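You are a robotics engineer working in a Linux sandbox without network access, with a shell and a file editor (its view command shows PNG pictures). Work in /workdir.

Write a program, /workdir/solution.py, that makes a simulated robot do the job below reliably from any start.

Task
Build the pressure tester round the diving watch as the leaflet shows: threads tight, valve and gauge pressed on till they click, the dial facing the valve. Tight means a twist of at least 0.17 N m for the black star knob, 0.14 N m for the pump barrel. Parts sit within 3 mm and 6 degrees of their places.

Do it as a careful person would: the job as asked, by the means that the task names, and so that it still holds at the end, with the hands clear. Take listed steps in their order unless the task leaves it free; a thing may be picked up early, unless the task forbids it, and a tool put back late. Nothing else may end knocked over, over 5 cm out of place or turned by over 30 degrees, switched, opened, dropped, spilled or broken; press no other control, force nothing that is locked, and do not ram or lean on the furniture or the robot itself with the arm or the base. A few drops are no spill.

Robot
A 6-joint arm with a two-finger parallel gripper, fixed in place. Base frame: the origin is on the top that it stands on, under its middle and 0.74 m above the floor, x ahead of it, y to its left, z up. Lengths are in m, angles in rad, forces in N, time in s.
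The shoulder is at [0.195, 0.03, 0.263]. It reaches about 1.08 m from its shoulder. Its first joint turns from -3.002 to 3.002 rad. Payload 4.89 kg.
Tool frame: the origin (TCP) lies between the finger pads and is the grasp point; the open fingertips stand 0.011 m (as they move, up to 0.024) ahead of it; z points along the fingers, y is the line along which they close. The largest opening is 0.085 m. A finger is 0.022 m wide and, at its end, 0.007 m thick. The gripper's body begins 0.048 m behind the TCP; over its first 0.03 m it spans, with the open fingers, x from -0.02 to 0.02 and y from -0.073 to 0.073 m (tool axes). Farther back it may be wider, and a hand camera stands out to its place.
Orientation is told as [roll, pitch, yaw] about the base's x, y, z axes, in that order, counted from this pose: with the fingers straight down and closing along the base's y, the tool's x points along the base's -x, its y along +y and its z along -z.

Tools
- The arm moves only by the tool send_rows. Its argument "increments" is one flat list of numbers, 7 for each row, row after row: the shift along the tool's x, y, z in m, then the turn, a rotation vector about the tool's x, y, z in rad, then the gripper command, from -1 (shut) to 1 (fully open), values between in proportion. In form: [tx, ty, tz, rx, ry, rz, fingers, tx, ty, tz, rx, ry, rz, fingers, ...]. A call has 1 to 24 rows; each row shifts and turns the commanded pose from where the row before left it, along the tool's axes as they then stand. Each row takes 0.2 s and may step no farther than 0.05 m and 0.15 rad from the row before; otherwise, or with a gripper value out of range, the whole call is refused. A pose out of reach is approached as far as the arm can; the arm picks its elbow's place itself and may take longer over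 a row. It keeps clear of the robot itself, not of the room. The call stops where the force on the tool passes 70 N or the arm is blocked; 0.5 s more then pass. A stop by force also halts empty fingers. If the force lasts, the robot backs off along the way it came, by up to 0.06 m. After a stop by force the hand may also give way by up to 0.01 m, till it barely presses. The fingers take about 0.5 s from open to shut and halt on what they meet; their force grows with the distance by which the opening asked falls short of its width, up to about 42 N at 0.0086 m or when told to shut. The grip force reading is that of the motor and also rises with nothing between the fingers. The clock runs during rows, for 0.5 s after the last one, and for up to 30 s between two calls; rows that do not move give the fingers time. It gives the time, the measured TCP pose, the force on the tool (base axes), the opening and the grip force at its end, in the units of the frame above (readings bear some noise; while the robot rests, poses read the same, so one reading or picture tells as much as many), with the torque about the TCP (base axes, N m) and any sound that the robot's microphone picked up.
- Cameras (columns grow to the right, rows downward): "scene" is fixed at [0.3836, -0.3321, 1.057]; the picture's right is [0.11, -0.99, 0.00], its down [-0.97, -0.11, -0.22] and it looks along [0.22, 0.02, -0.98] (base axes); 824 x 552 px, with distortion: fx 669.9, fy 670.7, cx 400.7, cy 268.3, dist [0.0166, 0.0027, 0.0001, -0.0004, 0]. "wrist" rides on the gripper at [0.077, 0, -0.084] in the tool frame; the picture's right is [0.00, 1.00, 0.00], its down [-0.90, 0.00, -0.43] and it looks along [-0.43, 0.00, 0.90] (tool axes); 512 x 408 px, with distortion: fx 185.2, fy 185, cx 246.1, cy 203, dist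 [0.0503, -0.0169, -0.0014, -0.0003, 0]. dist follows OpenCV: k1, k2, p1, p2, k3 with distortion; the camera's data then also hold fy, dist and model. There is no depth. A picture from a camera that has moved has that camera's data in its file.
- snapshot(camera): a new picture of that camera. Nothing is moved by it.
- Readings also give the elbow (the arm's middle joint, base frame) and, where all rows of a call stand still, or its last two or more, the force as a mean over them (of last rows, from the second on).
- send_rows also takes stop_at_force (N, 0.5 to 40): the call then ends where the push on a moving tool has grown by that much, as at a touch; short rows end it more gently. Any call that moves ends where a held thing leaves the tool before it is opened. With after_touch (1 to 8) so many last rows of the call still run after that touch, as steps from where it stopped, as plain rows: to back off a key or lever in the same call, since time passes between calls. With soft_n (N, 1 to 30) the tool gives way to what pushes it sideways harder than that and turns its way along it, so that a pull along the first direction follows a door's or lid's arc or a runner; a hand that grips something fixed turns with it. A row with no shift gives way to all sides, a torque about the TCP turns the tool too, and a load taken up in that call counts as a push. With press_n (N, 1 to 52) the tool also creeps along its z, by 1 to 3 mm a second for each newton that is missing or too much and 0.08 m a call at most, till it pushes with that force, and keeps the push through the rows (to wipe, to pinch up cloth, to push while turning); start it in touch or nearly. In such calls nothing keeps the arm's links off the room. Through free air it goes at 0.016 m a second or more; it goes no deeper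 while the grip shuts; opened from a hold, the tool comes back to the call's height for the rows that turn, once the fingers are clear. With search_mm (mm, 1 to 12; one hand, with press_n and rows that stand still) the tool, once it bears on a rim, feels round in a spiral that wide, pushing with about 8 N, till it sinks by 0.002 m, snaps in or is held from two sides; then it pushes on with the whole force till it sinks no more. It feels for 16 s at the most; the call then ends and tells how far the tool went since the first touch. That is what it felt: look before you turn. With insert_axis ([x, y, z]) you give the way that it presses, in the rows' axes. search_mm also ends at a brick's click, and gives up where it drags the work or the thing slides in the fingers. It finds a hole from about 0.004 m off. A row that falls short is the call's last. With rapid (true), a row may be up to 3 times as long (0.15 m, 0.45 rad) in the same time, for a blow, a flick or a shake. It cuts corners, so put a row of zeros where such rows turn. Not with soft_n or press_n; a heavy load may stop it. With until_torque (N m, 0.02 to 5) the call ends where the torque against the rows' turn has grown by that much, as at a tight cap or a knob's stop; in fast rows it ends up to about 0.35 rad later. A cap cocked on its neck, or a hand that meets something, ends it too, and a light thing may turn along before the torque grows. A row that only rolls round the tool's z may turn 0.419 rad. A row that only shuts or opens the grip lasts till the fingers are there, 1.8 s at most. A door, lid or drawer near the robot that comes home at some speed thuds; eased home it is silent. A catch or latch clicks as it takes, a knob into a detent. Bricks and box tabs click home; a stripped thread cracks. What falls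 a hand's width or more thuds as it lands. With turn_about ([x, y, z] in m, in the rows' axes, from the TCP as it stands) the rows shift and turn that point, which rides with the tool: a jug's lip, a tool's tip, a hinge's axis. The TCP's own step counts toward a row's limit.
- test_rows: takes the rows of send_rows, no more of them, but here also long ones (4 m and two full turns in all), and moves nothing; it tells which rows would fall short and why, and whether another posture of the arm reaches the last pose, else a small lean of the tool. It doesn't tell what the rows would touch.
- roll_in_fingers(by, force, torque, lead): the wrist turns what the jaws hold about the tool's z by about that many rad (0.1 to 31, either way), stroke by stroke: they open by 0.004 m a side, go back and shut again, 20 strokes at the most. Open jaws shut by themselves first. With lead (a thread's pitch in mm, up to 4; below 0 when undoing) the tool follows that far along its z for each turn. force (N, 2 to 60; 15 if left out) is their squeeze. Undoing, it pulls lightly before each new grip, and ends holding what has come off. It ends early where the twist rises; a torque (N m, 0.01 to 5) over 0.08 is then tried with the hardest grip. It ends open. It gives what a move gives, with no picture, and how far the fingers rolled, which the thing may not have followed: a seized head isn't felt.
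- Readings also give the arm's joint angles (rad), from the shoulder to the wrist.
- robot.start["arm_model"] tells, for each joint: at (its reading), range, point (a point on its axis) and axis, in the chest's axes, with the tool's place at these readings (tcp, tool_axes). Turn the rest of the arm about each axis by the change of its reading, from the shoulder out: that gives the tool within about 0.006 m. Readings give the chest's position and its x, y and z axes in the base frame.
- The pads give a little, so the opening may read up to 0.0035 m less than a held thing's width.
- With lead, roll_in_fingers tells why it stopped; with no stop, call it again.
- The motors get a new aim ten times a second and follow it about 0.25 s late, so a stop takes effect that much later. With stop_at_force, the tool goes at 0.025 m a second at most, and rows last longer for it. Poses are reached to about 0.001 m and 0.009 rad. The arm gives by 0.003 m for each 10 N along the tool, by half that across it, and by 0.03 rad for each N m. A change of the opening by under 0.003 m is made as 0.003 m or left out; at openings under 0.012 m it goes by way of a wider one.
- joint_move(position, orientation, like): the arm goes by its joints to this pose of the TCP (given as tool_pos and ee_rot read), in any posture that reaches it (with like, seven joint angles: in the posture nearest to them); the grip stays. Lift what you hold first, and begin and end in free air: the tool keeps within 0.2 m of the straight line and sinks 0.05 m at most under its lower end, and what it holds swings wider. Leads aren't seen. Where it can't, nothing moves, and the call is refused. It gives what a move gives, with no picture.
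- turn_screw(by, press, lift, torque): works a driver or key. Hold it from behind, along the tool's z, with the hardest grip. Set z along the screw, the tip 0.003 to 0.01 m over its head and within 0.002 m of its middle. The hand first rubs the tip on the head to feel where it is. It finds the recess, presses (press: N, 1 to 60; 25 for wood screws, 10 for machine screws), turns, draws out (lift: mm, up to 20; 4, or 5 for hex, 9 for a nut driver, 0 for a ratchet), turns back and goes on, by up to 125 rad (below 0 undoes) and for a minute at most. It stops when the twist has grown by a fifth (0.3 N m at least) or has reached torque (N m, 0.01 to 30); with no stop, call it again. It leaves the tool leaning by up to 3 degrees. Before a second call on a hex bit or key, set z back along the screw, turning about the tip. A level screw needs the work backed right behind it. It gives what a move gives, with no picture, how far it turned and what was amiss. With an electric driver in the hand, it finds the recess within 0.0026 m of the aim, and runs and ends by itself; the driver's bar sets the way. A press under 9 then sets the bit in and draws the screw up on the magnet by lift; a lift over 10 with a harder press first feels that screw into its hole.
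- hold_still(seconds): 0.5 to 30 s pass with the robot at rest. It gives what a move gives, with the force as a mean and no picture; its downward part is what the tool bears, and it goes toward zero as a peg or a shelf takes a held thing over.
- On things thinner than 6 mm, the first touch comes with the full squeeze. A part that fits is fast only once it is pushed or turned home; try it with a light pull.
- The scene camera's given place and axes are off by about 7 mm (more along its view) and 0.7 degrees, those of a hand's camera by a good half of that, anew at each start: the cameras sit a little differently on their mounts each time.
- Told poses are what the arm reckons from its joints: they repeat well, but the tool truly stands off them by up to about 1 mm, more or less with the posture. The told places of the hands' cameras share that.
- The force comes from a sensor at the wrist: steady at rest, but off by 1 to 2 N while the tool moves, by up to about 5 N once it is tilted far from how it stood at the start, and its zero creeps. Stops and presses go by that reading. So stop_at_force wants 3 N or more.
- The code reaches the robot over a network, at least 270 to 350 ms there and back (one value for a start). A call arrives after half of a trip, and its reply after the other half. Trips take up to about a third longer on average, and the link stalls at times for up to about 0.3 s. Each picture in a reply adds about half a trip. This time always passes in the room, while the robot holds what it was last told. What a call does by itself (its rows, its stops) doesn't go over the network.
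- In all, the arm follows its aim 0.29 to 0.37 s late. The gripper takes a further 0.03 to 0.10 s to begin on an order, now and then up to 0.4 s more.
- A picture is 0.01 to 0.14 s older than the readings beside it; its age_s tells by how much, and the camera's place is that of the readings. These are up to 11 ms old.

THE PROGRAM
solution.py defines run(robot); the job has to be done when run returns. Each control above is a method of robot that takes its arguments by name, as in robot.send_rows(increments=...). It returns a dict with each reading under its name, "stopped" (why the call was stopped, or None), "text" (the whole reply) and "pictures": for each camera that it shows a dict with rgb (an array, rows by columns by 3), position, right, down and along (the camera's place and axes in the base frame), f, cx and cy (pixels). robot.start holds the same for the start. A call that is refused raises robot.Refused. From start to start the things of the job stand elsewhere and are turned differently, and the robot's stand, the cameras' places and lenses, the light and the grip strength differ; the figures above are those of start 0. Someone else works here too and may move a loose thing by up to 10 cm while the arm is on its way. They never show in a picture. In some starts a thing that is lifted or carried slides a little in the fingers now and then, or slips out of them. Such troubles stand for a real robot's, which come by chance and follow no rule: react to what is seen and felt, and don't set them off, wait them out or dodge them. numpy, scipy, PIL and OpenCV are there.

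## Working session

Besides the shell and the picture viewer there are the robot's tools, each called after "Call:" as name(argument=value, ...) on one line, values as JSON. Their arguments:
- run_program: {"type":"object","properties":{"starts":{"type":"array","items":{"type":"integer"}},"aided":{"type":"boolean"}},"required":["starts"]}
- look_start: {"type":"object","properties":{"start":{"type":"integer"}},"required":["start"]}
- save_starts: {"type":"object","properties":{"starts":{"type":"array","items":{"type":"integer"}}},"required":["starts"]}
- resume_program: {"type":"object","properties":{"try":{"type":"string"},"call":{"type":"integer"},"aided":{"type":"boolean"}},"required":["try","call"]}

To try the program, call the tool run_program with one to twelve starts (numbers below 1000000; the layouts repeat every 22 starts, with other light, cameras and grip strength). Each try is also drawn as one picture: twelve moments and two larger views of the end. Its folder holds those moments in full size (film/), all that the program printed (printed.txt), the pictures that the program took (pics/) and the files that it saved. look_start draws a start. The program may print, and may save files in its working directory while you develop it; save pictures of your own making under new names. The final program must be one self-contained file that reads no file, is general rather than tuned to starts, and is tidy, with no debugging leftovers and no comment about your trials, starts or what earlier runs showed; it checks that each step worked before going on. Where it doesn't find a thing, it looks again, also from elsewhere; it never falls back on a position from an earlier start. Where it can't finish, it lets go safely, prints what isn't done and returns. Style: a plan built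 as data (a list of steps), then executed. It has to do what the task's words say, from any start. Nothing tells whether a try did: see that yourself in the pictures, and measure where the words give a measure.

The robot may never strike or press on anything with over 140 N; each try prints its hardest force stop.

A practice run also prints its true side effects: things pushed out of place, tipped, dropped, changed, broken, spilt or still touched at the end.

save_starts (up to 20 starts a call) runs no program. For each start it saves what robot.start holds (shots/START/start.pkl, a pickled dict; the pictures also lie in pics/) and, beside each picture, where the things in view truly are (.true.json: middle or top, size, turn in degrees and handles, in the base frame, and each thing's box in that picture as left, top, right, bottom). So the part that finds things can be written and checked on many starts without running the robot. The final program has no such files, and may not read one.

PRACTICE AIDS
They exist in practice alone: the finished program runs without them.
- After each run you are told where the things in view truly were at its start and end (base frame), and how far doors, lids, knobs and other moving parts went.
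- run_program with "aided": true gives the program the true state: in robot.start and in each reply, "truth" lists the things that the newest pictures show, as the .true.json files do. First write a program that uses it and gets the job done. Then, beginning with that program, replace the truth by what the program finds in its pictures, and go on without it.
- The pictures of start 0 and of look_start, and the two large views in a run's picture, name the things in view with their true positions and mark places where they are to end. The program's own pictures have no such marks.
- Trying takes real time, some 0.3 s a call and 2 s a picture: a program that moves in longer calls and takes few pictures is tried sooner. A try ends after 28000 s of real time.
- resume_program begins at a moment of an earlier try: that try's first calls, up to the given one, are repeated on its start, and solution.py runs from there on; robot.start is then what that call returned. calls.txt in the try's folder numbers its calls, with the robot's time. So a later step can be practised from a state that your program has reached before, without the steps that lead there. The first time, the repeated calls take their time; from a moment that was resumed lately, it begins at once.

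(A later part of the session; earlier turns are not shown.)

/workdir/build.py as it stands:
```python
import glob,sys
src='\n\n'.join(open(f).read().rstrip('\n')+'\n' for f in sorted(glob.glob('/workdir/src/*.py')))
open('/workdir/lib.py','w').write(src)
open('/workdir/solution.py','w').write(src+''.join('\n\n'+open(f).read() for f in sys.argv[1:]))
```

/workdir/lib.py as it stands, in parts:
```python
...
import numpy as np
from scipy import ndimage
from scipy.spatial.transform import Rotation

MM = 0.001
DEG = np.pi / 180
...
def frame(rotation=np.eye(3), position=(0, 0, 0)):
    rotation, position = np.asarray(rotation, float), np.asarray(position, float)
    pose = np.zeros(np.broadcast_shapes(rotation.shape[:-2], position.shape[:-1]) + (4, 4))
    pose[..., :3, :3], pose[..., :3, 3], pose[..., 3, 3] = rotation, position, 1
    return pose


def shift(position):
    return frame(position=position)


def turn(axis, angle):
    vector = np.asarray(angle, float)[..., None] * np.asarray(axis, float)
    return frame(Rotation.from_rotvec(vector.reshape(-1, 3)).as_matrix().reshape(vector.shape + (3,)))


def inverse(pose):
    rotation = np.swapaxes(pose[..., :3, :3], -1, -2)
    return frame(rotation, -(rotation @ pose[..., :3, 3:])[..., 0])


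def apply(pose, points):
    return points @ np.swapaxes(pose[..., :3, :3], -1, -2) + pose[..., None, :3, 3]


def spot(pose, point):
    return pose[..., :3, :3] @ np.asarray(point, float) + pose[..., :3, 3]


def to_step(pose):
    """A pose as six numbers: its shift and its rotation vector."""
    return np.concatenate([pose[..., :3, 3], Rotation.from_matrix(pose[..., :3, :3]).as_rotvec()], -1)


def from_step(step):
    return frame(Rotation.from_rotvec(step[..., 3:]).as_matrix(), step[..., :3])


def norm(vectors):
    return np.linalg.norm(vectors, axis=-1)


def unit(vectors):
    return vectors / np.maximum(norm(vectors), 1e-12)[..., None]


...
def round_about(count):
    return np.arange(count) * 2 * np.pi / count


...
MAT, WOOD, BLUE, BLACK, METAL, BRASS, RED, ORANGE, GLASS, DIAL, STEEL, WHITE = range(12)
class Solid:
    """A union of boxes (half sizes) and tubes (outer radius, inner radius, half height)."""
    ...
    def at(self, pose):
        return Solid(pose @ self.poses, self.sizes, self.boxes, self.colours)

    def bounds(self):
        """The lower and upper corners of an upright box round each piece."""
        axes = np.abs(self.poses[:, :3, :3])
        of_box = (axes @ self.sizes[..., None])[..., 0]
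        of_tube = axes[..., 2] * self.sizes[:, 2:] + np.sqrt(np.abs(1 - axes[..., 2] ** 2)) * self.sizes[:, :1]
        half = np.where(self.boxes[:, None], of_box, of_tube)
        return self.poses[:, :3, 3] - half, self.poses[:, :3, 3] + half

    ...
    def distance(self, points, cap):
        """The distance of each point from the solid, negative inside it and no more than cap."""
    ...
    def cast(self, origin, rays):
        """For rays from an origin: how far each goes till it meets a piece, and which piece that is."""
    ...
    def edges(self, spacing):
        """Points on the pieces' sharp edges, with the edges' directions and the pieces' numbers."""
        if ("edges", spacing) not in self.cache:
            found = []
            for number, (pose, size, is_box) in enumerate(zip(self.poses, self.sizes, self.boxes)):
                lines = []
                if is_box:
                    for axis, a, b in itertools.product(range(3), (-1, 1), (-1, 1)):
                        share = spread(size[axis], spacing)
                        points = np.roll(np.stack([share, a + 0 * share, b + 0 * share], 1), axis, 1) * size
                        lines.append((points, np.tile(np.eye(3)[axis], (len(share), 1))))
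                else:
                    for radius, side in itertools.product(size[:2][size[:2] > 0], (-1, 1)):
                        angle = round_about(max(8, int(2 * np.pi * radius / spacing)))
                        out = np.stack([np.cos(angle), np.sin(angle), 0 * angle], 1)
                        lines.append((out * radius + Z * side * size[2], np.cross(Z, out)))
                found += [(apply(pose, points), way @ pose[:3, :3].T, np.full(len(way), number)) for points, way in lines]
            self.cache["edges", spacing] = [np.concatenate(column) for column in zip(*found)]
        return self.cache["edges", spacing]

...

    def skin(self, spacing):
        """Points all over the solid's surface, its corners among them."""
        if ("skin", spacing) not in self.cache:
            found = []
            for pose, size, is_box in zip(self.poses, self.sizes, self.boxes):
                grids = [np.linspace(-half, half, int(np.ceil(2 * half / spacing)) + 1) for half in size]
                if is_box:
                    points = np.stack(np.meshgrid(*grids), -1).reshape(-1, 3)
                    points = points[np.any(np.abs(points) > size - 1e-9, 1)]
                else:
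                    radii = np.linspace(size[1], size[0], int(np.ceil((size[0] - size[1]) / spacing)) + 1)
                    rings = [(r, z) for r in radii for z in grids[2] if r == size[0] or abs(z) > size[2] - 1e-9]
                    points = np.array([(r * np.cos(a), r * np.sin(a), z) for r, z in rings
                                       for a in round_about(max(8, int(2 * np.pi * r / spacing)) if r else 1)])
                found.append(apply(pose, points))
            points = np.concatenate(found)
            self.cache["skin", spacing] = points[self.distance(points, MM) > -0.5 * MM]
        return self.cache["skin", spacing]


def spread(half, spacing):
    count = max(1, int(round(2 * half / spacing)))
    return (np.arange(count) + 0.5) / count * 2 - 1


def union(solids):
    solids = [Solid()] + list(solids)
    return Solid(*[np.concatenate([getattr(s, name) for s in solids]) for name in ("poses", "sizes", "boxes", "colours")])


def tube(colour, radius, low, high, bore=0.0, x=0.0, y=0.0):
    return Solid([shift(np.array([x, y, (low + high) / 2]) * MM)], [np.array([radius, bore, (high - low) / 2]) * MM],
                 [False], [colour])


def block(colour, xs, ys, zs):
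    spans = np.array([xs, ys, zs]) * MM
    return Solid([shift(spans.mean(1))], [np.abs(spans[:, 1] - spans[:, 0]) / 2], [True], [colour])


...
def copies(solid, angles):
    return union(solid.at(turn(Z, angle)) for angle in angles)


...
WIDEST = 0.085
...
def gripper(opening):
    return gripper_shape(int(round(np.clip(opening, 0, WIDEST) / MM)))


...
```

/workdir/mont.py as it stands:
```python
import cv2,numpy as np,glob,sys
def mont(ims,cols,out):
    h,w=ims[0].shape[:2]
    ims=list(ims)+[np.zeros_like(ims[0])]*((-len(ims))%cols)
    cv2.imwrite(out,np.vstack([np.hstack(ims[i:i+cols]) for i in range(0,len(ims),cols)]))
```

View /workdir/v/a.png

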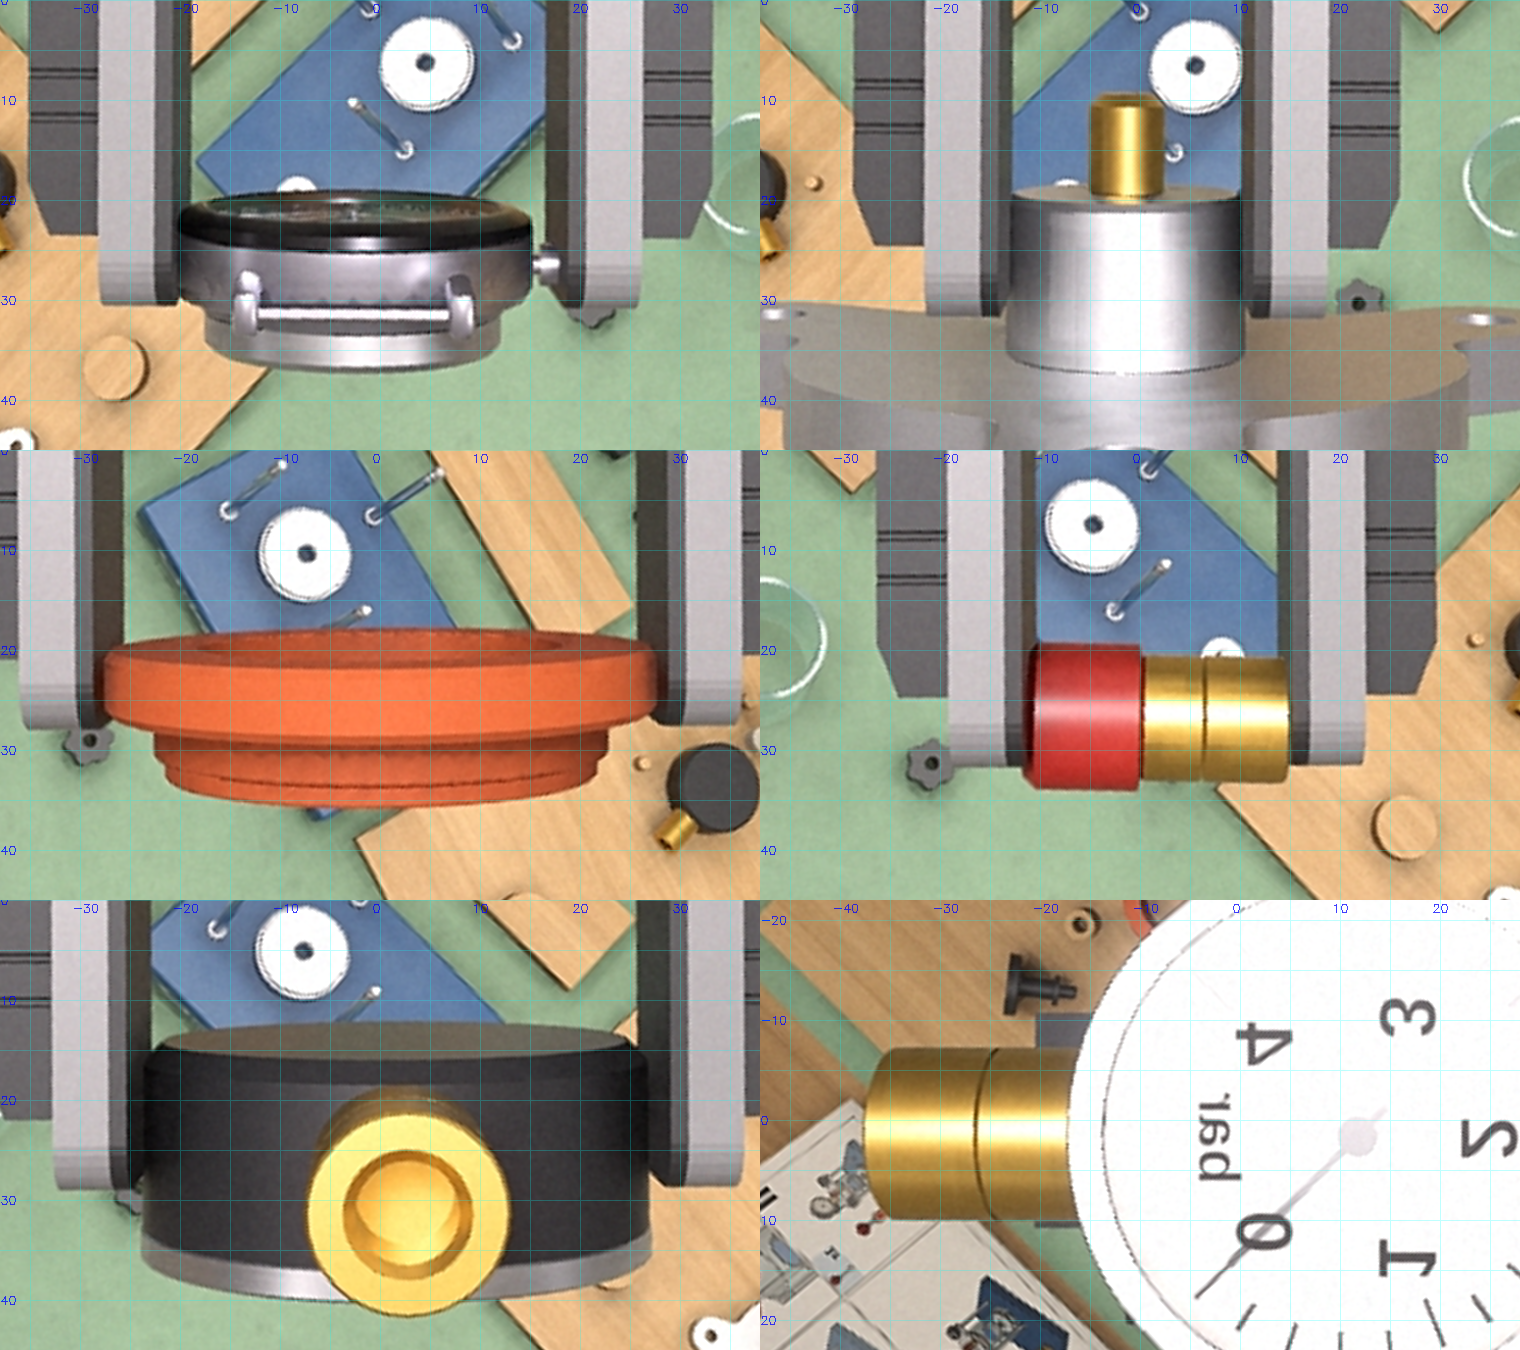

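```bash
cd /workdir && cat > src/30_parts.py <<'EOF'
# ---------------------------------------------------------------- the things' shapes
# A part's z is the axis along which it goes on, and its origin is the middle of its lower end.

ROD_CIRCLE, ROD_ANGLES = 46.5, np.array([90, 210, 330]) * DEG
STUD_X, VALVE_Y = 95, -24

BASE = union([block(BLUE, (-65, 125), (-60, 60), (0, 18)),
              tube(METAL, 25.5, 18, 26, bore=4.5), tube(BLACK, 4.5, 18, 19),
              tube(METAL, 11, 18, 20, x=STUD_X), tube(METAL, 4, 20, 28, x=STUD_X),
              copies(tube(STEEL, 3, 18, 133, x=ROD_CIRCLE) + tube(METAL, 4.5, 18, 19, x=ROD_CIRCLE), ROD_ANGLES)])
RING = tube(BLACK, 30, 0, 5, bore=25.5)
STAND = union([tube(BLACK, 4, 0, 9), tube(BLACK, 9, 9, 12), tube(BLACK, 6, 12, 32.5), tube(BLACK, 18.5, 32.5, 39)])
WATCH = union([tube(METAL, 14.2, 0, 3.5), tube(METAL, 17.2, 3.5, 10), tube(BLACK, 17.2, 10, 13, bore=14),
               tube(DIAL, 14, 10, 12.5), block(METAL, (-1.8, 1.8), (-20, -17), (4.7, 8.3)),
               copies(union([block(METAL, (13, 20.5), (9, 11.2), (3.5, 8)), block(METAL, (13, 20.5), (-11.2, -9), (3.5, 8)),
                             block(METAL, (18.8, 20.2), (-9, 9), (4, 5.4))]), (0, np.pi))])
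CYLINDER = tube(GLASS, 29.5, 0, 80, bore=26.5)
LIP_SEAL = tube(ORANGE, 24.5, 0, 5.5, bore=20) + tube(ORANGE, 30, 5.5, 12, bore=20)
LID = union([tube(METAL, 33, 0, 10), tube(METAL, 12, 10, 25), tube(BRASS, 3.5, 25, 34),
             tube(BRASS, 5.5, 10, 13, y=VALVE_Y), tube(BRASS, 3, 13, 21, y=VALVE_Y),
             copies(block(METAL, (28, ROD_CIRCLE - 3.5), (-10, 10), (0, 10))
                    + tube(METAL, 10, 0, 10, bore=3.5, x=ROD_CIRCLE), ROD_ANGLES)])
KNOB = union([tube(BRASS, 7, 0, 5, bore=3.2), tube(BLACK, 10.4, 5, 16, bore=3.2),
              copies(tube(BLACK, 3.8, 5, 16, x=8.7), round_about(6))])
VALVE = tube(BRASS, 6, 0, 14) + tube(RED, 7, 14, 25)
GAUGE = tube(BRASS, 8, 0, 21, bore=4.5) + union([tube(BLACK, 25, -10, 7.5), tube(METAL, 25, 7.5, 10, bore=22),
                                                 tube(WHITE, 22, 7.5, 9.5)]).at(shift(44 * MM * Z) @ turn(X, np.pi / 2))
BARREL = union([tube(BRASS, 12, 0, 14, bore=4), tube(BRASS, 11, 14, 78, bore=8.5), tube(BRASS, 12.7, 78, 92, bore=8.5)])
PLUNGER = union([tube(WHITE, 8, 0, 13), tube(WHITE, 5.5, 13, 17), tube(STEEL, 3, 17, 60.5), tube(BLACK, 7.8, 60.5, 68),
                 tube(BLACK, 10, 68, 72.5), tube(RED, 14, 72.5, 90)])
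EOF
cat > src/40_view.py <<'EOF'
# ---------------------------------------------------------------- pictures

class Camera:
    """What is learnt about a camera on the way: how it truly sits on its mount."""

    def __init__(self):
        self.error = np.eye(4)


class View:
    """A picture, freed of distortion, and the pose from which it was taken."""

    def __init__(self, picture, camera, tool=None, opening=WIDEST):
        self.camera, self.tool, self.opening = camera, tool, opening
        self.focal, self.middle = picture["f"], np.array([picture["cx"], picture["cy"]])
        lens = np.array([[self.focal, 0, self.middle[0]], [0, picture["fy"], self.middle[1]], [0, 0, 1]])
        ideal = np.array([[self.focal, 0, self.middle[0]], [0, self.focal, self.middle[1]], [0, 0, 1]])
        self.size = picture["rgb"].shape[1::-1]
        maps = cv2.initUndistortRectifyMap(lens, np.array(picture["dist"], float), None, ideal, self.size, cv2.CV_32FC1)
        self.rgb = cv2.remap(picture["rgb"], *maps, cv2.INTER_CUBIC, borderMode=cv2.BORDER_REPLICATE)
        axes = np.stack([picture["right"], picture["down"], picture["along"]], 1)
        self.told = frame(Rotation.from_matrix(axes).as_matrix(), picture["position"])
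        self.held = Solid()
        self.cache = {}

    @property
    def pose(self):
        return self.told @ self.camera.error

    @property
    def eye(self):
        return self.pose[:3, 3]

    def project(self, points):
        """The pixels and depths of points."""
        local = (points - self.eye) @ self.pose[:3, :3]
        return self.focal * local[..., :2] / np.maximum(local[..., 2:], 1e-3) + self.middle, local[..., 2]

    def rays(self, pixels):
        flat = (pixels - self.middle) / self.focal
        return np.concatenate([flat, np.ones_like(flat[..., :1])], -1) @ self.pose[:3, :3].T

    def free_depth(self, pixels):
        """How far the camera sees at pixels before the hand, or what it holds, gets in the way."""
        if "free" not in self.cache:
            depth = np.full((self.size[1] // 2, self.size[0] // 2), np.inf, np.float32)
            if self.tool is not None:
                grid = np.stack(np.meshgrid(np.arange(depth.shape[1]), np.arange(depth.shape[0])), -1) * 2 + 0.5
                depth = (gripper(self.opening) + self.held).at(self.tool).cast(self.eye, self.rays(grid))[0]
                depth = ndimage.minimum_filter(depth, 3)
            depth[[0, 1, -2, -1]] = depth[:, [0, 1, -2, -1]] = 0
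            self.cache["free"] = depth
        depth = self.cache["free"]
        index = np.clip(pixels // 2, 0, np.array(depth.shape[::-1]) - 1).astype(int)
        return depth[index[..., 1], index[..., 0]]

    def sees(self, points):
        pixels, depth = self.project(points)
        return (depth > 0.02) & (depth < self.free_depth(pixels))

    def smooth(self):
        if "smooth" not in self.cache:
            self.cache["smooth"] = cv2.GaussianBlur(np.sqrt(self.rgb.astype(np.float32) / 255), (0, 0), 0.6)
        return self.cache["smooth"]


def sample(image, pixels):
    return cv2.remap(image, pixels.astype(np.float32), None, cv2.INTER_LINEAR, borderMode=cv2.BORDER_REPLICATE)


# ---------------------------------------------------------------- fitting shapes to pictures

@dataclass
class Match:
    """How the edges of a shape lie against those in a picture."""
    points: np.ndarray
    pieces: np.ndarray
    slopes: np.ndarray
    offsets: np.ndarray
    weights: np.ndarray


def match_edges(view, solid, pose, reach, others=Solid()):
    """Looks for the solid's edges in the picture, up to reach pixels from where they are expected."""
    back = inverse(pose)
    eye = spot(back, view.eye)
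    points, ways, pieces = solid.outline(eye, solid.spacing)
    to_camera = inverse(view.pose) @ pose
    seen = view.sees(apply(pose, points))
    points, ways, pieces = points[seen], ways[seen], pieces[seen]
    opaque = solid[solid.colours != GLASS] + others[others.colours != GLASS].at(back)
    seen = opaque.cast(eye, points - eye)[0] > 1 - 0.8 * MM / norm(points - eye)
    points, ways, pieces = points[seen], ways[seen], pieces[seen]
    if not len(points):
        return None
    local, ways = apply(to_camera, points), ways @ to_camera[:3, :3].T
    flat = local[:, :2] / local[:, 2:]
    ahead = ways[:, :2] - flat * ways[:, 2:]
    across = unit(ahead)[:, ::-1] * (1, -1)
    slopes = np.hstack([across, -(across * flat).sum(1, keepdims=True)]) * view.focal / local[:, 2:]
    steps = np.arange(-2 * reach - 3, 2 * reach + 4) / 2
    pixels = (view.focal * flat + view.middle)[:, None] + steps[:, None] * across[:, None]
    profile = sum(sample(view.smooth(), pixels + side * unit(ahead)[:, None]) for side in (-1, 0, 1)) / 3
    contrast = norm(profile[:, 2:] - profile[:, :-2])
    before, here, after = contrast[:, :-2], contrast[:, 1:-1], contrast[:, 2:]
    steps = steps[2:-2]
    merit = np.where((here > before) & (here >= after), here / (here + 0.06), 0) * np.exp(-0.7 * (steps / reach) ** 2)
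    best = np.arange(len(points)), merit.argmax(1)
    offsets = steps[best[1]] + 0.25 * (after - before)[best] / np.maximum((2 * here - before - after)[best], 1e-6)
    weights = np.where(merit[best] > 0, here[best] ** 2 / (here[best] ** 2 + 0.04 ** 2), 0) * np.minimum(norm(ahead) * 1.5, 1)
    return Match(points, pieces, slopes, np.where(weights > 0, offsets, 0), weights)


def spread_of(shift_mm, turn_deg):
    """The information matrix for a pose that is known to so much along and about its axes."""
    return np.diag(np.concatenate([np.broadcast_to(shift_mm, 3) * MM, np.broadcast_to(turn_deg, 3) * DEG]) ** -2.0)


LOOSE = spread_of(20, 20)
MOUNT = spread_of(4, 0.5)


def fit(views, solid, pose, reaches=(6, 4, 3, 2, 2), known=LOOSE, others=Solid(), camera=None):
    """The pose at which the solid's edges fit the pictures best. A camera's mount is corrected with it."""
    prior = pose
    for reach in reaches:
        rows, offsets, weights = [np.zeros((0, 12))], [np.zeros(0)], [np.zeros(0)]
        for view in views:
            match = match_edges(view, solid, pose, reach, others)
            if match:
                to_camera = inverse(view.pose) @ pose
                own = match.slopes @ to_camera[:3, :3]
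                mount = -np.hstack([match.slopes, np.cross(apply(to_camera, match.points), match.slopes)])
                rows.append(np.hstack([own, np.cross(match.points, own), mount * (view.camera is camera)]))
                offsets.append(match.offsets)
                weights.append(match.weights)
        rows, offsets, weights = np.concatenate(rows), np.concatenate(offsets), np.concatenate(weights)
        held = block_diag(known, MOUNT)
        pull = -held @ np.concatenate([to_step(inverse(prior) @ pose), to_step(camera.error if camera else np.eye(4))])
        step = np.zeros(12)
        for width in np.array([1, 0.6, 0.4, 0.3]) * reach:
            trust = weights / (1 + ((offsets - rows @ step) / width) ** 2) ** 2
            step = np.linalg.solve((rows.T * trust) @ rows + held, rows.T @ (trust * offsets) + pull)
        pose = pose @ from_step(step[:6])
        if camera:
            camera.error = camera.error @ from_step(step[6:])
            for view in views:
                view.cache.pop("free", None)
    return pose
EOF
python3 - <<'EOF'
s=open('/workdir/src/00_head.py').read()
s=s.replace("from scipy import ndimage\n","from scipy import ndimage\nfrom scipy.linalg import block_diag\n")
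open('/workdir/src/00_head.py','w').write(s)
s=open('/workdir/src/10_solid.py').read()
old=s[s.index("            self.cache[\"edges\", spacing] = [np.concatenate"):s.index("    def skin(self")]
new='''            points, ways, pieces = (np.concatenate(column) for column in zip(*found))
            first = unit(np.cross(ways, (0.36, 0.48, 0.8)))
            angles = round_about(16)[:, None, None]
            circle = points + 0.2 * MM * (np.cos(angles) * first + np.sin(angles) * np.cross(ways, first))
            filled = np.stack([self[self.colours == colour].distance(circle, MM) < 0 for colour in set(self.colours)])
            share, own_share = filled.any(0).mean(0), filled.mean(1).max(0)
            true = (share < 0.9) & ((np.abs(share - 0.5) > 0.15) | (own_share < 0.35))
            true &= np.isin(np.arange(len(points)), np.unique(np.round(points / MM, 1), axis=0, return_index=True)[1])
            self.cache["edges", spacing] = points[true], ways[true], pieces[true]
        return self.cache["edges", spacing]

    def outline(self, eye, spacing):
        """The sharp edges, and the lines along which the tubes' walls turn away from the eye."""
        found = [self.edges(spacing)]
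        for number in np.flatnonzero(~self.boxes):
            pose, size = self.poses[number], self.sizes[number]
            local = pose[:3, :3].T @ (eye - pose[:3, 3])
            if np.hypot(*local[:2]) > 1.2 * size[0] and size[2] > spacing / 2:
                share = spread(size[2], spacing)[:, None]
                for side in (-1, 1):
                    angle = np.arctan2(local[1], local[0]) + side * np.arccos(size[0] / np.hypot(*local[:2]))
                    points = size[0] * np.array([np.cos(angle), np.sin(angle), 0]) + share * size[2] * Z
                    found.append((apply(pose, points), np.tile(pose[:3, 2], (len(share), 1)), np.full(len(share), number)))
        return [np.concatenate(column) for column in zip(*found)]

    @property
    def spacing(self):
        """A spacing of points that suits the solid's size."""
        lows, highs = self.bounds()
        return round(float(np.clip(norm(highs.max(0) - lows.min(0)) / 45, 1.5 * MM, 4 * MM)), 4)

'''
s=s.replace(old,new)
open('/workdir/src/10_solid.py','w').write(s)
EOF
cat > exp/dev.py <<'EOF'
import sys; sys.path.insert(0,'/workdir')
from lib import *
import pickle,time,glob
from mont import mont
np.set_printoptions(precision=2,suppress=True,linewidth=200)
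def load(path):
    d=pickle.load(open(path,'rb')); cam=Camera(); sc=Camera()
    for l in d['log']:
        l['view']=View(l['pic'],cam,l['pose'],l['opening']) if l['cam']=='wrist' else View(l['pic'],sc)
    d['cam']=cam; d['scene']=sc; d['T']={t['name']:t for t in d['start']['truth']}
    return d
def base_truth(d):
    t=d['T']['tester base']; return shift(np.array(t['centre'])*[1,1,0])@turn(Z,t['yaw']*DEG)@shift(-30*MM*X)
def overlay(view,items,centre=None,half=None,size=400,reach=2):
    if centre is None:
        s,p=items[0]; lo,hi=s.at(p).bounds(); centre=(lo.min(0)+hi.max(0))/2; half=half or norm(hi.max(0)-lo.min(0))*0.6
    c,dep=view.project(centre); k=size/(2*half*view.focal/dep)
    M=np.array([[k,0,size/2-k*c[0]],[0,k,size/2-k*c[1]]])
    im=cv2.warpAffine(cv2.cvtColor(view.rgb,cv2.COLOR_RGB2BGR),M,(size,size),flags=cv2.INTER_CUBIC)
    for s,p in items:
        m=match_edges(view,s,p,reach)
        if m is None: continue
        px=view.project(apply(p,m.points))[0]*k+M[:,2]
        for q,w,o in zip(px,m.weights,m.offsets):
            cv2.circle(im,(int(round(q[0]*8)),int(round(q[1]*8))),8,(0,255,0) if w>0.3 and abs(o)<0.7 else (255,0,255),-1,cv2.LINE_AA,3)
    return im
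EOF
python3 build.py; cat > exp/t1.py <<'EOF'
from dev import *
ims=[]
for s in range(11):
    d=load(f'runs/009_start{s}/data.pkl'); V=[l['view'] for l in d['log'] if l['tag']=='base']
    t=time.time(); B0=base_truth(d)
    B=fit(V,BASE,B0,(10,8,6,4,3,2,2),camera=d['cam'])
    e=to_step(d['cam'].error); b=to_step(inverse(B0)@B)
    print(s,len(V),e[:3]/MM,e[3:]/DEG,'|',b[:3]/MM,b[3:]/DEG,round(time.time()-t,1))
    if s==0: ims=[overlay(v,[(BASE,B)],size=520,half=0.13) for v in V]
mont(ims,3,'v/a.png')
EOF
cd /workdir && PYTHONPATH=exp python3 exp/t1.py
```

```text
Traceback (most recent call last):
  File "/workdir/exp/t1.py", line 1, in <module>
    from dev import *
  File "/workdir/exp/dev.py", line 2, in <module>
    from lib import *
  File "/workdir/lib.py", line 12, in <module>
    import cv2
ModuleNotFoundError: No module named 'cv2'
```

View /workdir/v/a.png

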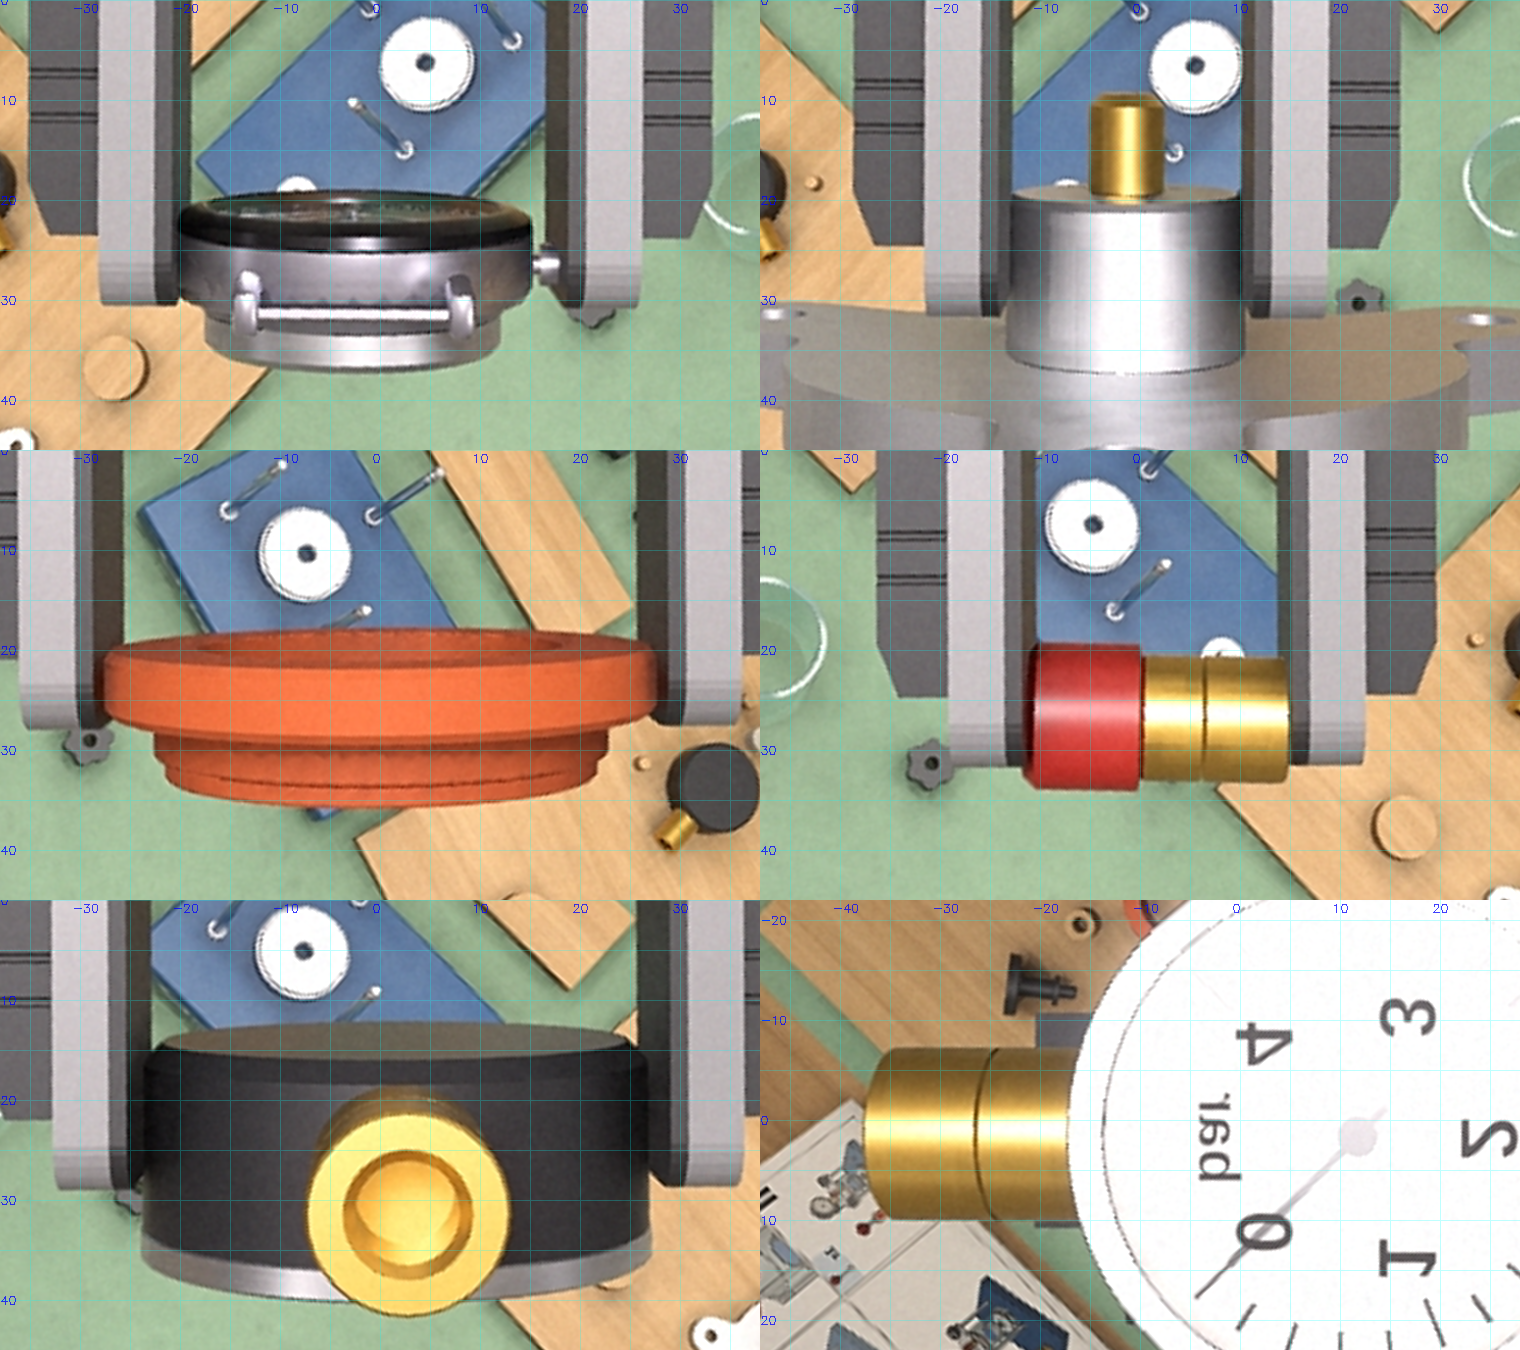

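```bash
cd /workdir && rm v/a.png; python3 exp/t1.py
```

```text
0 6 [ 1.07  3.85 -1.18] [ 0.36 -0.    0.27] | [-0.56  0.77  2.52] [-0.41  0.11  0.08] 0.6
1 6 [ 1.57 -2.44 -9.06] [ 0.14  0.65 -0.61] | [-0.83  1.97 -0.61] [-0.82 -0.06  0.05] 0.7
2 6 [ 2.54  0.7  -8.02] [ 0.54 -0.05 -0.6 ] | [-0.35  2.02  0.24] [-0.63  0.02  0.28] 0.5
3 6 [ 0.5  -4.1   4.54] [ 0.23  0.68 -0.14] | [0.06 1.76 0.38] [-0.85 -0.14  0.55] 0.5
4 6 [1.56 1.33 4.9 ] [0.2  0.37 0.54] | [-1.49  0.67 -0.49] [-0.69 -0.18 -0.12] 0.5
5 6 [-0.5  -0.88 -3.34] [-0.28  0.38 -0.13] | [ 0.62  0.13 -0.18] [-0.74 -0.14 -0.  ] 0.5
6 6 [-0.76 -0.98 -9.16] [ 0.33  0.35 -0.16] | [-1.31  1.46  0.47] [-0.72 -0.   -0.6 ] 0.5
7 6 [ 4.   -1.85  3.63] [0.37 0.17 0.08] | [0.37 1.42 0.35] [-0.74 -0.12  0.03] 0.5
8 6 [ 0.14 -0.26 -1.2 ] [0.22 0.31 0.18] | [-0.29  1.82  0.45] [-0.59 -0.11 -0.03] 0.5
9 6 [ -4.07   0.76 -11.47] [-0.15 -0.    0.17] | [-1.05  1.82  0.25] [-0.9  -0.1   0.21] 0.5
10 6 [-4.73 -2.25 -2.18] [ 0.09  0.5  -0.18] | [0.74 0.9  0.66] [-1.02 -0.27  0.24] 0.5
```

View /workdir/v/a.png

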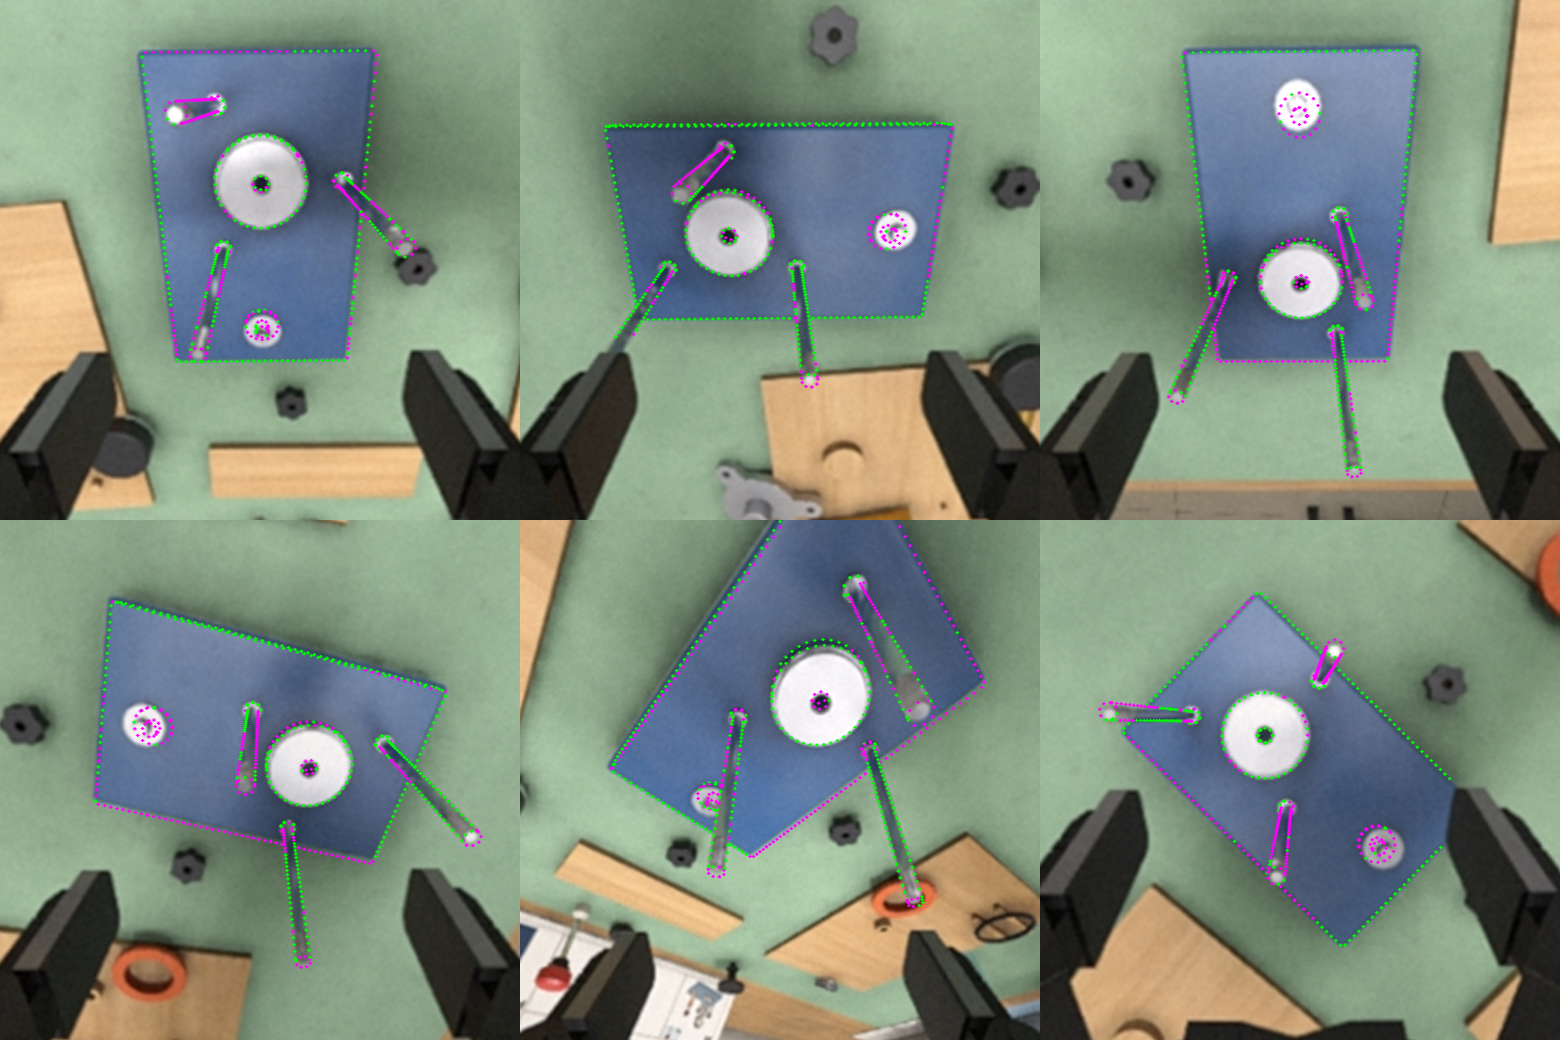

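```bash
cd /workdir && cat > exp/bundle.py <<'EOF'
from dev import *
def moved(s0,s1,pts,pcs):
    loc=np.einsum('nij,nj->ni',inverse(s0.poses)[pcs][:,:3],np.c_[pts,np.ones(len(pts))])
    a,b=s0.sizes[pcs],s1.sizes[pcs]; box=s0.boxes[pcs]
    r=np.hypot(loc[:,0],loc[:,1]); outer=np.abs(r-a[:,0])<np.abs(r-a[:,1])
    k=np.where(outer,b[:,0]/a[:,0],b[:,1]/np.maximum(a[:,1],1e-9))
    new=np.where(box[:,None],loc*b/np.maximum(a,1e-9),loc*np.stack([k,k,b[:,2]/a[:,2]],1))
    return np.einsum('nij,nj->ni',s1.poses[pcs][:,:3],np.c_[new,np.ones(len(pts))])
def bundle(build,P,cases,reaches=(4,3,2,2,2),sig=1.0,fixed=()):
    """cases: dict(views,pose,known,camera or None,[others],[prior])"""
    names=[k for k in P if k not in fixed]; P=dict(P); P0=dict(P); n=len(names)
    for c in cases: c.setdefault('prior',c['pose'])
    for reach in reaches:
        s0=build(**P); S=[build(**{**P,k:P[k]+0.05}) for k in names]
        H=np.eye(n)/sig**2; g=-np.array([P[k]-P0[k] for k in names])/sig**2; keep=[]; res=[]
        for c in cases:
            rows=[];off=[];w=[]; pose=c['pose']; cam=c.get('camera')
            for v in c['views']:
                m=match_edges(v,s0,pose,reach,c.get('others',Solid()))
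                if m is None: continue
                tc=inverse(v.pose)@pose; own=m.slopes@tc[:3,:3]
                D=np.stack([((moved(s0,s,m.points,m.pieces)-m.points)*own).sum(1)/0.05 for s in S],1)
                rows.append(np.hstack([own,np.cross(m.points,own),-np.hstack([m.slopes,np.cross(apply(tc,m.points),m.slopes)])*(v.camera is cam),D])); off.append(m.offsets); w.append(m.weights)
            if not rows: continue
            A,o,w=np.concatenate(rows),np.concatenate(off),np.concatenate(w)
            w=w/(1+(o/(0.45*reach))**2)**2; res.append(np.sqrt((w*o*o).sum()/w.sum()))
            held=block_diag(c['known'],MOUNT); pull=-held@np.r_[to_step(inverse(c['prior'])@pose),to_step(cam.error if cam else np.eye(4))]
            N=(A.T*w)@A; b=A.T@(w*o); N[:12,:12]+=held; b[:12]+=pull
            Ki=np.linalg.inv(N[:12,:12]); H+=N[12:,12:]-N[12:,:12]@Ki@N[:12,12:]; g+=b[12:]-N[12:,:12]@Ki@b[:12]; keep.append((c,Ki,b[:12],N[:12,12:]))
        dp=np.linalg.solve(H,g)
        for k,x in zip(names,dp): P[k]+=x
        for c,Ki,b,C in keep:
            st=Ki@(b-C@dp); c['pose']=c['pose']@from_step(st[:6])
            if c.get('camera'):
                c['camera'].error=c['camera'].error@from_step(st[6:])
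    sd=np.sqrt(np.diag(np.linalg.inv(H)))
    print(' '.join(f'{k}={P[k]:.2f}({e:.2f})' for k,e in zip(names,sd)),'rms',round(np.mean(res),3))
    return P
EOF
cat > exp/t2.py <<'EOF'
from bundle import *
def build(x0,x1,hy,h,lo,rb,hb,rh,sx,sy,rw,hw,rs,hs,ax,ay,bx,by,cx,cy,rr,top,rn,hn,dy):
    return union([block(BLUE,(x0,x1),(-hy+dy,hy+dy),(lo,h)),tube(METAL,rb,h,hb,bore=rh),tube(METAL,rw,h,hw,x=sx,y=sy),tube(METAL,rs,hw,hs,x=sx,y=sy)]+
      [tube(STEEL,rr,h,top,x=x,y=y)+tube(METAL,rn,h,hn,x=x,y=y) for x,y in ((ax,ay),(bx,by),(cx,cy))])
P=dict(x0=-65,x1=125,hy=60,h=18,lo=0,rb=25.5,hb=26,rh=4.5,sx=97,sy=0,rw=11,hw=20,rs=4,hs=28,ax=0,ay=47.5,bx=-40.3,by=-22,cx=40.3,cy=-22,rr=3,top=133,rn=4.5,hn=19,dy=0)
cases=[]
for s in range(11):
    d=load(f'runs/009_start{s}/data.pkl'); V=[l['view'] for l in d['log'] if l['tag']=='base']
    B0=base_truth(d); B=fit(V,BASE,B0,(10,8,6,4,3,2,2),camera=d['cam'])
    cases.append(dict(views=V,pose=B,prior=B0,known=spread_of((5,5,0.2),(0.03,0.03,2)),camera=d['cam'])); del d
P=bundle(build,P,cases,(4,3,3,3,2,2,2,2,2),sig=3)
for c in cases:
    e=to_step(c['camera'].error); b=to_step(inverse(c['prior'])@c['pose']); print(e[:3]/MM,e[3:]/DEG,'|',b[:3]/MM,b[3:]/DEG)
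c=cases[7]
mont([overlay(v,[(build(**P),c['pose'])],size=760,half=0.085,centre=spot(c['pose'],(0.03,0,0.04))) for v in c['views'][4:6]],2,'v/a.png')
EOF
rm v/a.png; python3 exp/t2.py
```

```text
x0=-62.63(0.37) x1=123.50(0.72) hy=58.40(0.34) h=22.12(0.86) lo=-4.09(1.15) rb=25.17(0.15) hb=28.75(0.83) rh=4.34(0.07) sx=98.64(0.57) sy=0.04(0.06) rw=11.85(0.08) hw=23.80(0.86) rs=5.02(0.07) hs=26.14(0.88) ax=0.13(0.05) ay=46.19(0.27) bx=-40.00(0.24) by=-23.03(0.14) cx=40.14(0.24) cy=-23.02(0.14) rr=2.57(0.02) top=132.31(0.26) rn=4.97(0.05) hn=24.09(0.86) dy=-1.85(0.04) rms 0.383
[1.33 1.08 1.41] [-0.25 -0.05  0.44] | [-0.3   1.47  0.1 ] [-0.01  0.01  0.  ]
[ 1.73 -3.14 -8.27] [-0.22  0.59 -0.56] | [-0.66  3.1  -0.04] [ 0.   -0.01  0.07]
[ 3.77 -0.36 -6.58] [ 0.22 -0.4  -0.46] | [-0.24  2.93 -0.16] [0.01 0.01 0.19]
[ 1.28 -5.33  5.74] [-0.2   0.47  0.03] | [0.14 2.88 0.1 ] [ 0.   -0.01  0.47]
[2.15 0.88 5.74] [-0.07  0.22  0.5 ] | [-1.34  1.51 -0.11] [-0.01 -0.01  0.06]
[-0.01 -2.61 -2.05] [-0.82  0.24  0.05] | [0.59 1.28 0.05] [ 0.01 -0.01 -0.06]
[-0.96 -1.57 -7.88] [ 0.03  0.47 -0.36] | [-1.2   2.23  0.01] [-0.01  0.01 -0.12]
[ 4.64 -2.84  4.66] [-0.03 -0.01  0.22] | [0.48 2.48 0.14] [-0.   -0.01  0.01]
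[ 0.15 -0.56  0.35] [0.05 0.33 0.04] | [-0.27  2.58 -0.34] [0.01 0.01 0.15]
[ -3.54   0.22 -10.4 ] [-0.4  -0.12  0.2 ] | [-0.84  3.06  0.05] [ 0.   -0.01  0.25]
[-4.07 -3.55 -0.81] [-0.35  0.34 -0.19] | [0.58 2.3  0.22] [-0.02 -0.02  0.3 ]
```

View /workdir/v/a.png

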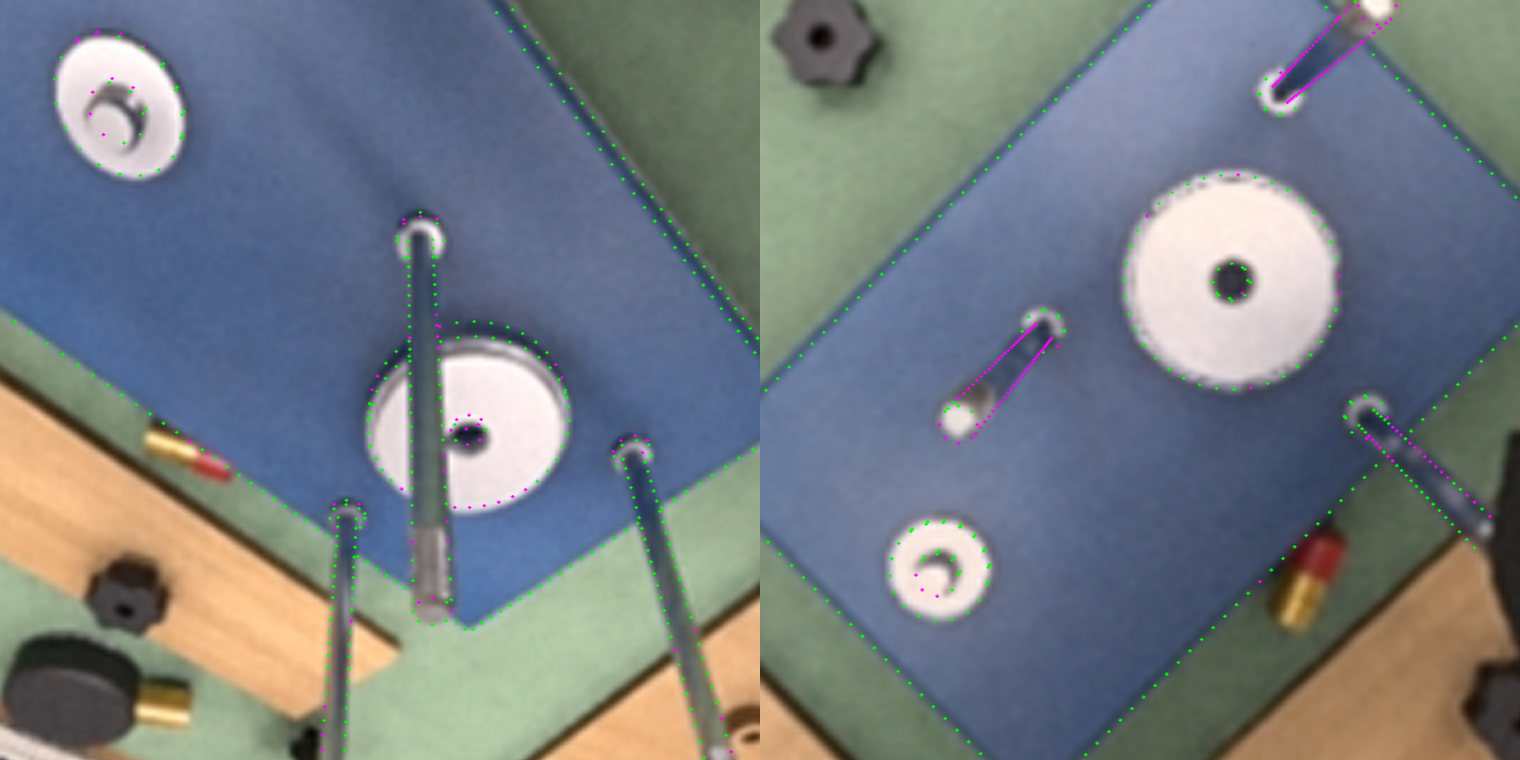

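```bash
cd /workdir && sed -i "s/if l\['tag'\]=='base'\]/if l['cam']=='wrist']/; s/B=fit(V,BASE/B=fit(V[:6],BASE/; /^mont/d" exp/t2.py && sed -i "s/^P=dict(.*/P=dict(x0=-63,x1=127,hy=60,h=18,lo=0,rb=25.5,hb=26,rh=4.5,sx=100,sy=0,rw=12,hw=20,rs=4,hs=28,ax=0,ay=47,bx=-40.7,by=-23.5,cx=40.7,cy=-23.5,rr=3,top=133,rn=5,hn=19,dy=-2)/" exp/t2.py && python3 exp/t2.py
```

```text
x0=-63.92(0.04) x1=124.49(0.04) hy=58.89(0.02) h=21.34(0.09) lo=0.76(0.13) rb=25.12(0.02) hb=30.33(0.10) rh=4.10(0.05) sx=98.16(0.04) sy=0.18(0.05) rw=11.77(0.03) hw=24.84(0.11) rs=5.05(0.04) hs=32.75(0.18) ax=-0.06(0.04) ay=46.00(0.04) bx=-39.81(0.04) by=-23.05(0.04) cx=39.88(0.04) cy=-22.92(0.04) rr=2.64(0.01) top=132.39(0.10) rn=4.83(0.03) hn=25.10(0.12) dy=-2.40(0.03) rms 0.393
[1.69 1.44 1.3 ] [-0.26 -0.13  0.24] | [-0.11  1.34  0.08] [-0.02  0.01  0.11]
[ 2.35 -2.53 -8.26] [-0.17  0.43 -0.6 ] | [-0.35  3.02 -0.12] [ 0.   -0.02 -0.05]
[ 3.63 -0.84 -6.35] [ 0.   -0.34 -0.46] | [0.18 2.81 0.01] [ 0.02 -0.01  0.17]
[ 1.57 -4.57  5.44] [-0.11  0.37  0.1 ] | [0.36 2.83 0.07] [-0.01 -0.03  0.22]
[2.34 0.77 5.68] [-0.21  0.17  0.54] | [-1.05  1.5  -0.02] [ 0.   -0.04 -0.05]
[ 0.48 -1.49 -2.38] [-0.67  0.13 -0.05] | [0.9  1.21 0.05] [ 0.03 -0.02 -0.12]
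[-0.68 -0.36 -8.05] [ 0.21  0.37 -0.29] | [-0.83  2.37 -0.08] [ 0.01 -0.01 -0.3 ]
[ 5.   -2.06  4.44] [ 0.05 -0.12  0.18] | [0.75 2.5  0.1 ] [ 0.   -0.03 -0.14]
[ 0.28 -1.06  0.5 ] [-0.19  0.33 -0.04] | [-0.06  2.46 -0.18] [0.01 0.   0.14]
[ -3.09   1.17 -10.31] [-0.28 -0.22  0.13] | [-0.52  3.06  0.05] [-0.   -0.02  0.14]
[-3.84 -3.09 -0.92] [-0.34  0.26  0.12] | [0.85 2.44 0.14] [-0.   -0.02 -0.09]
```

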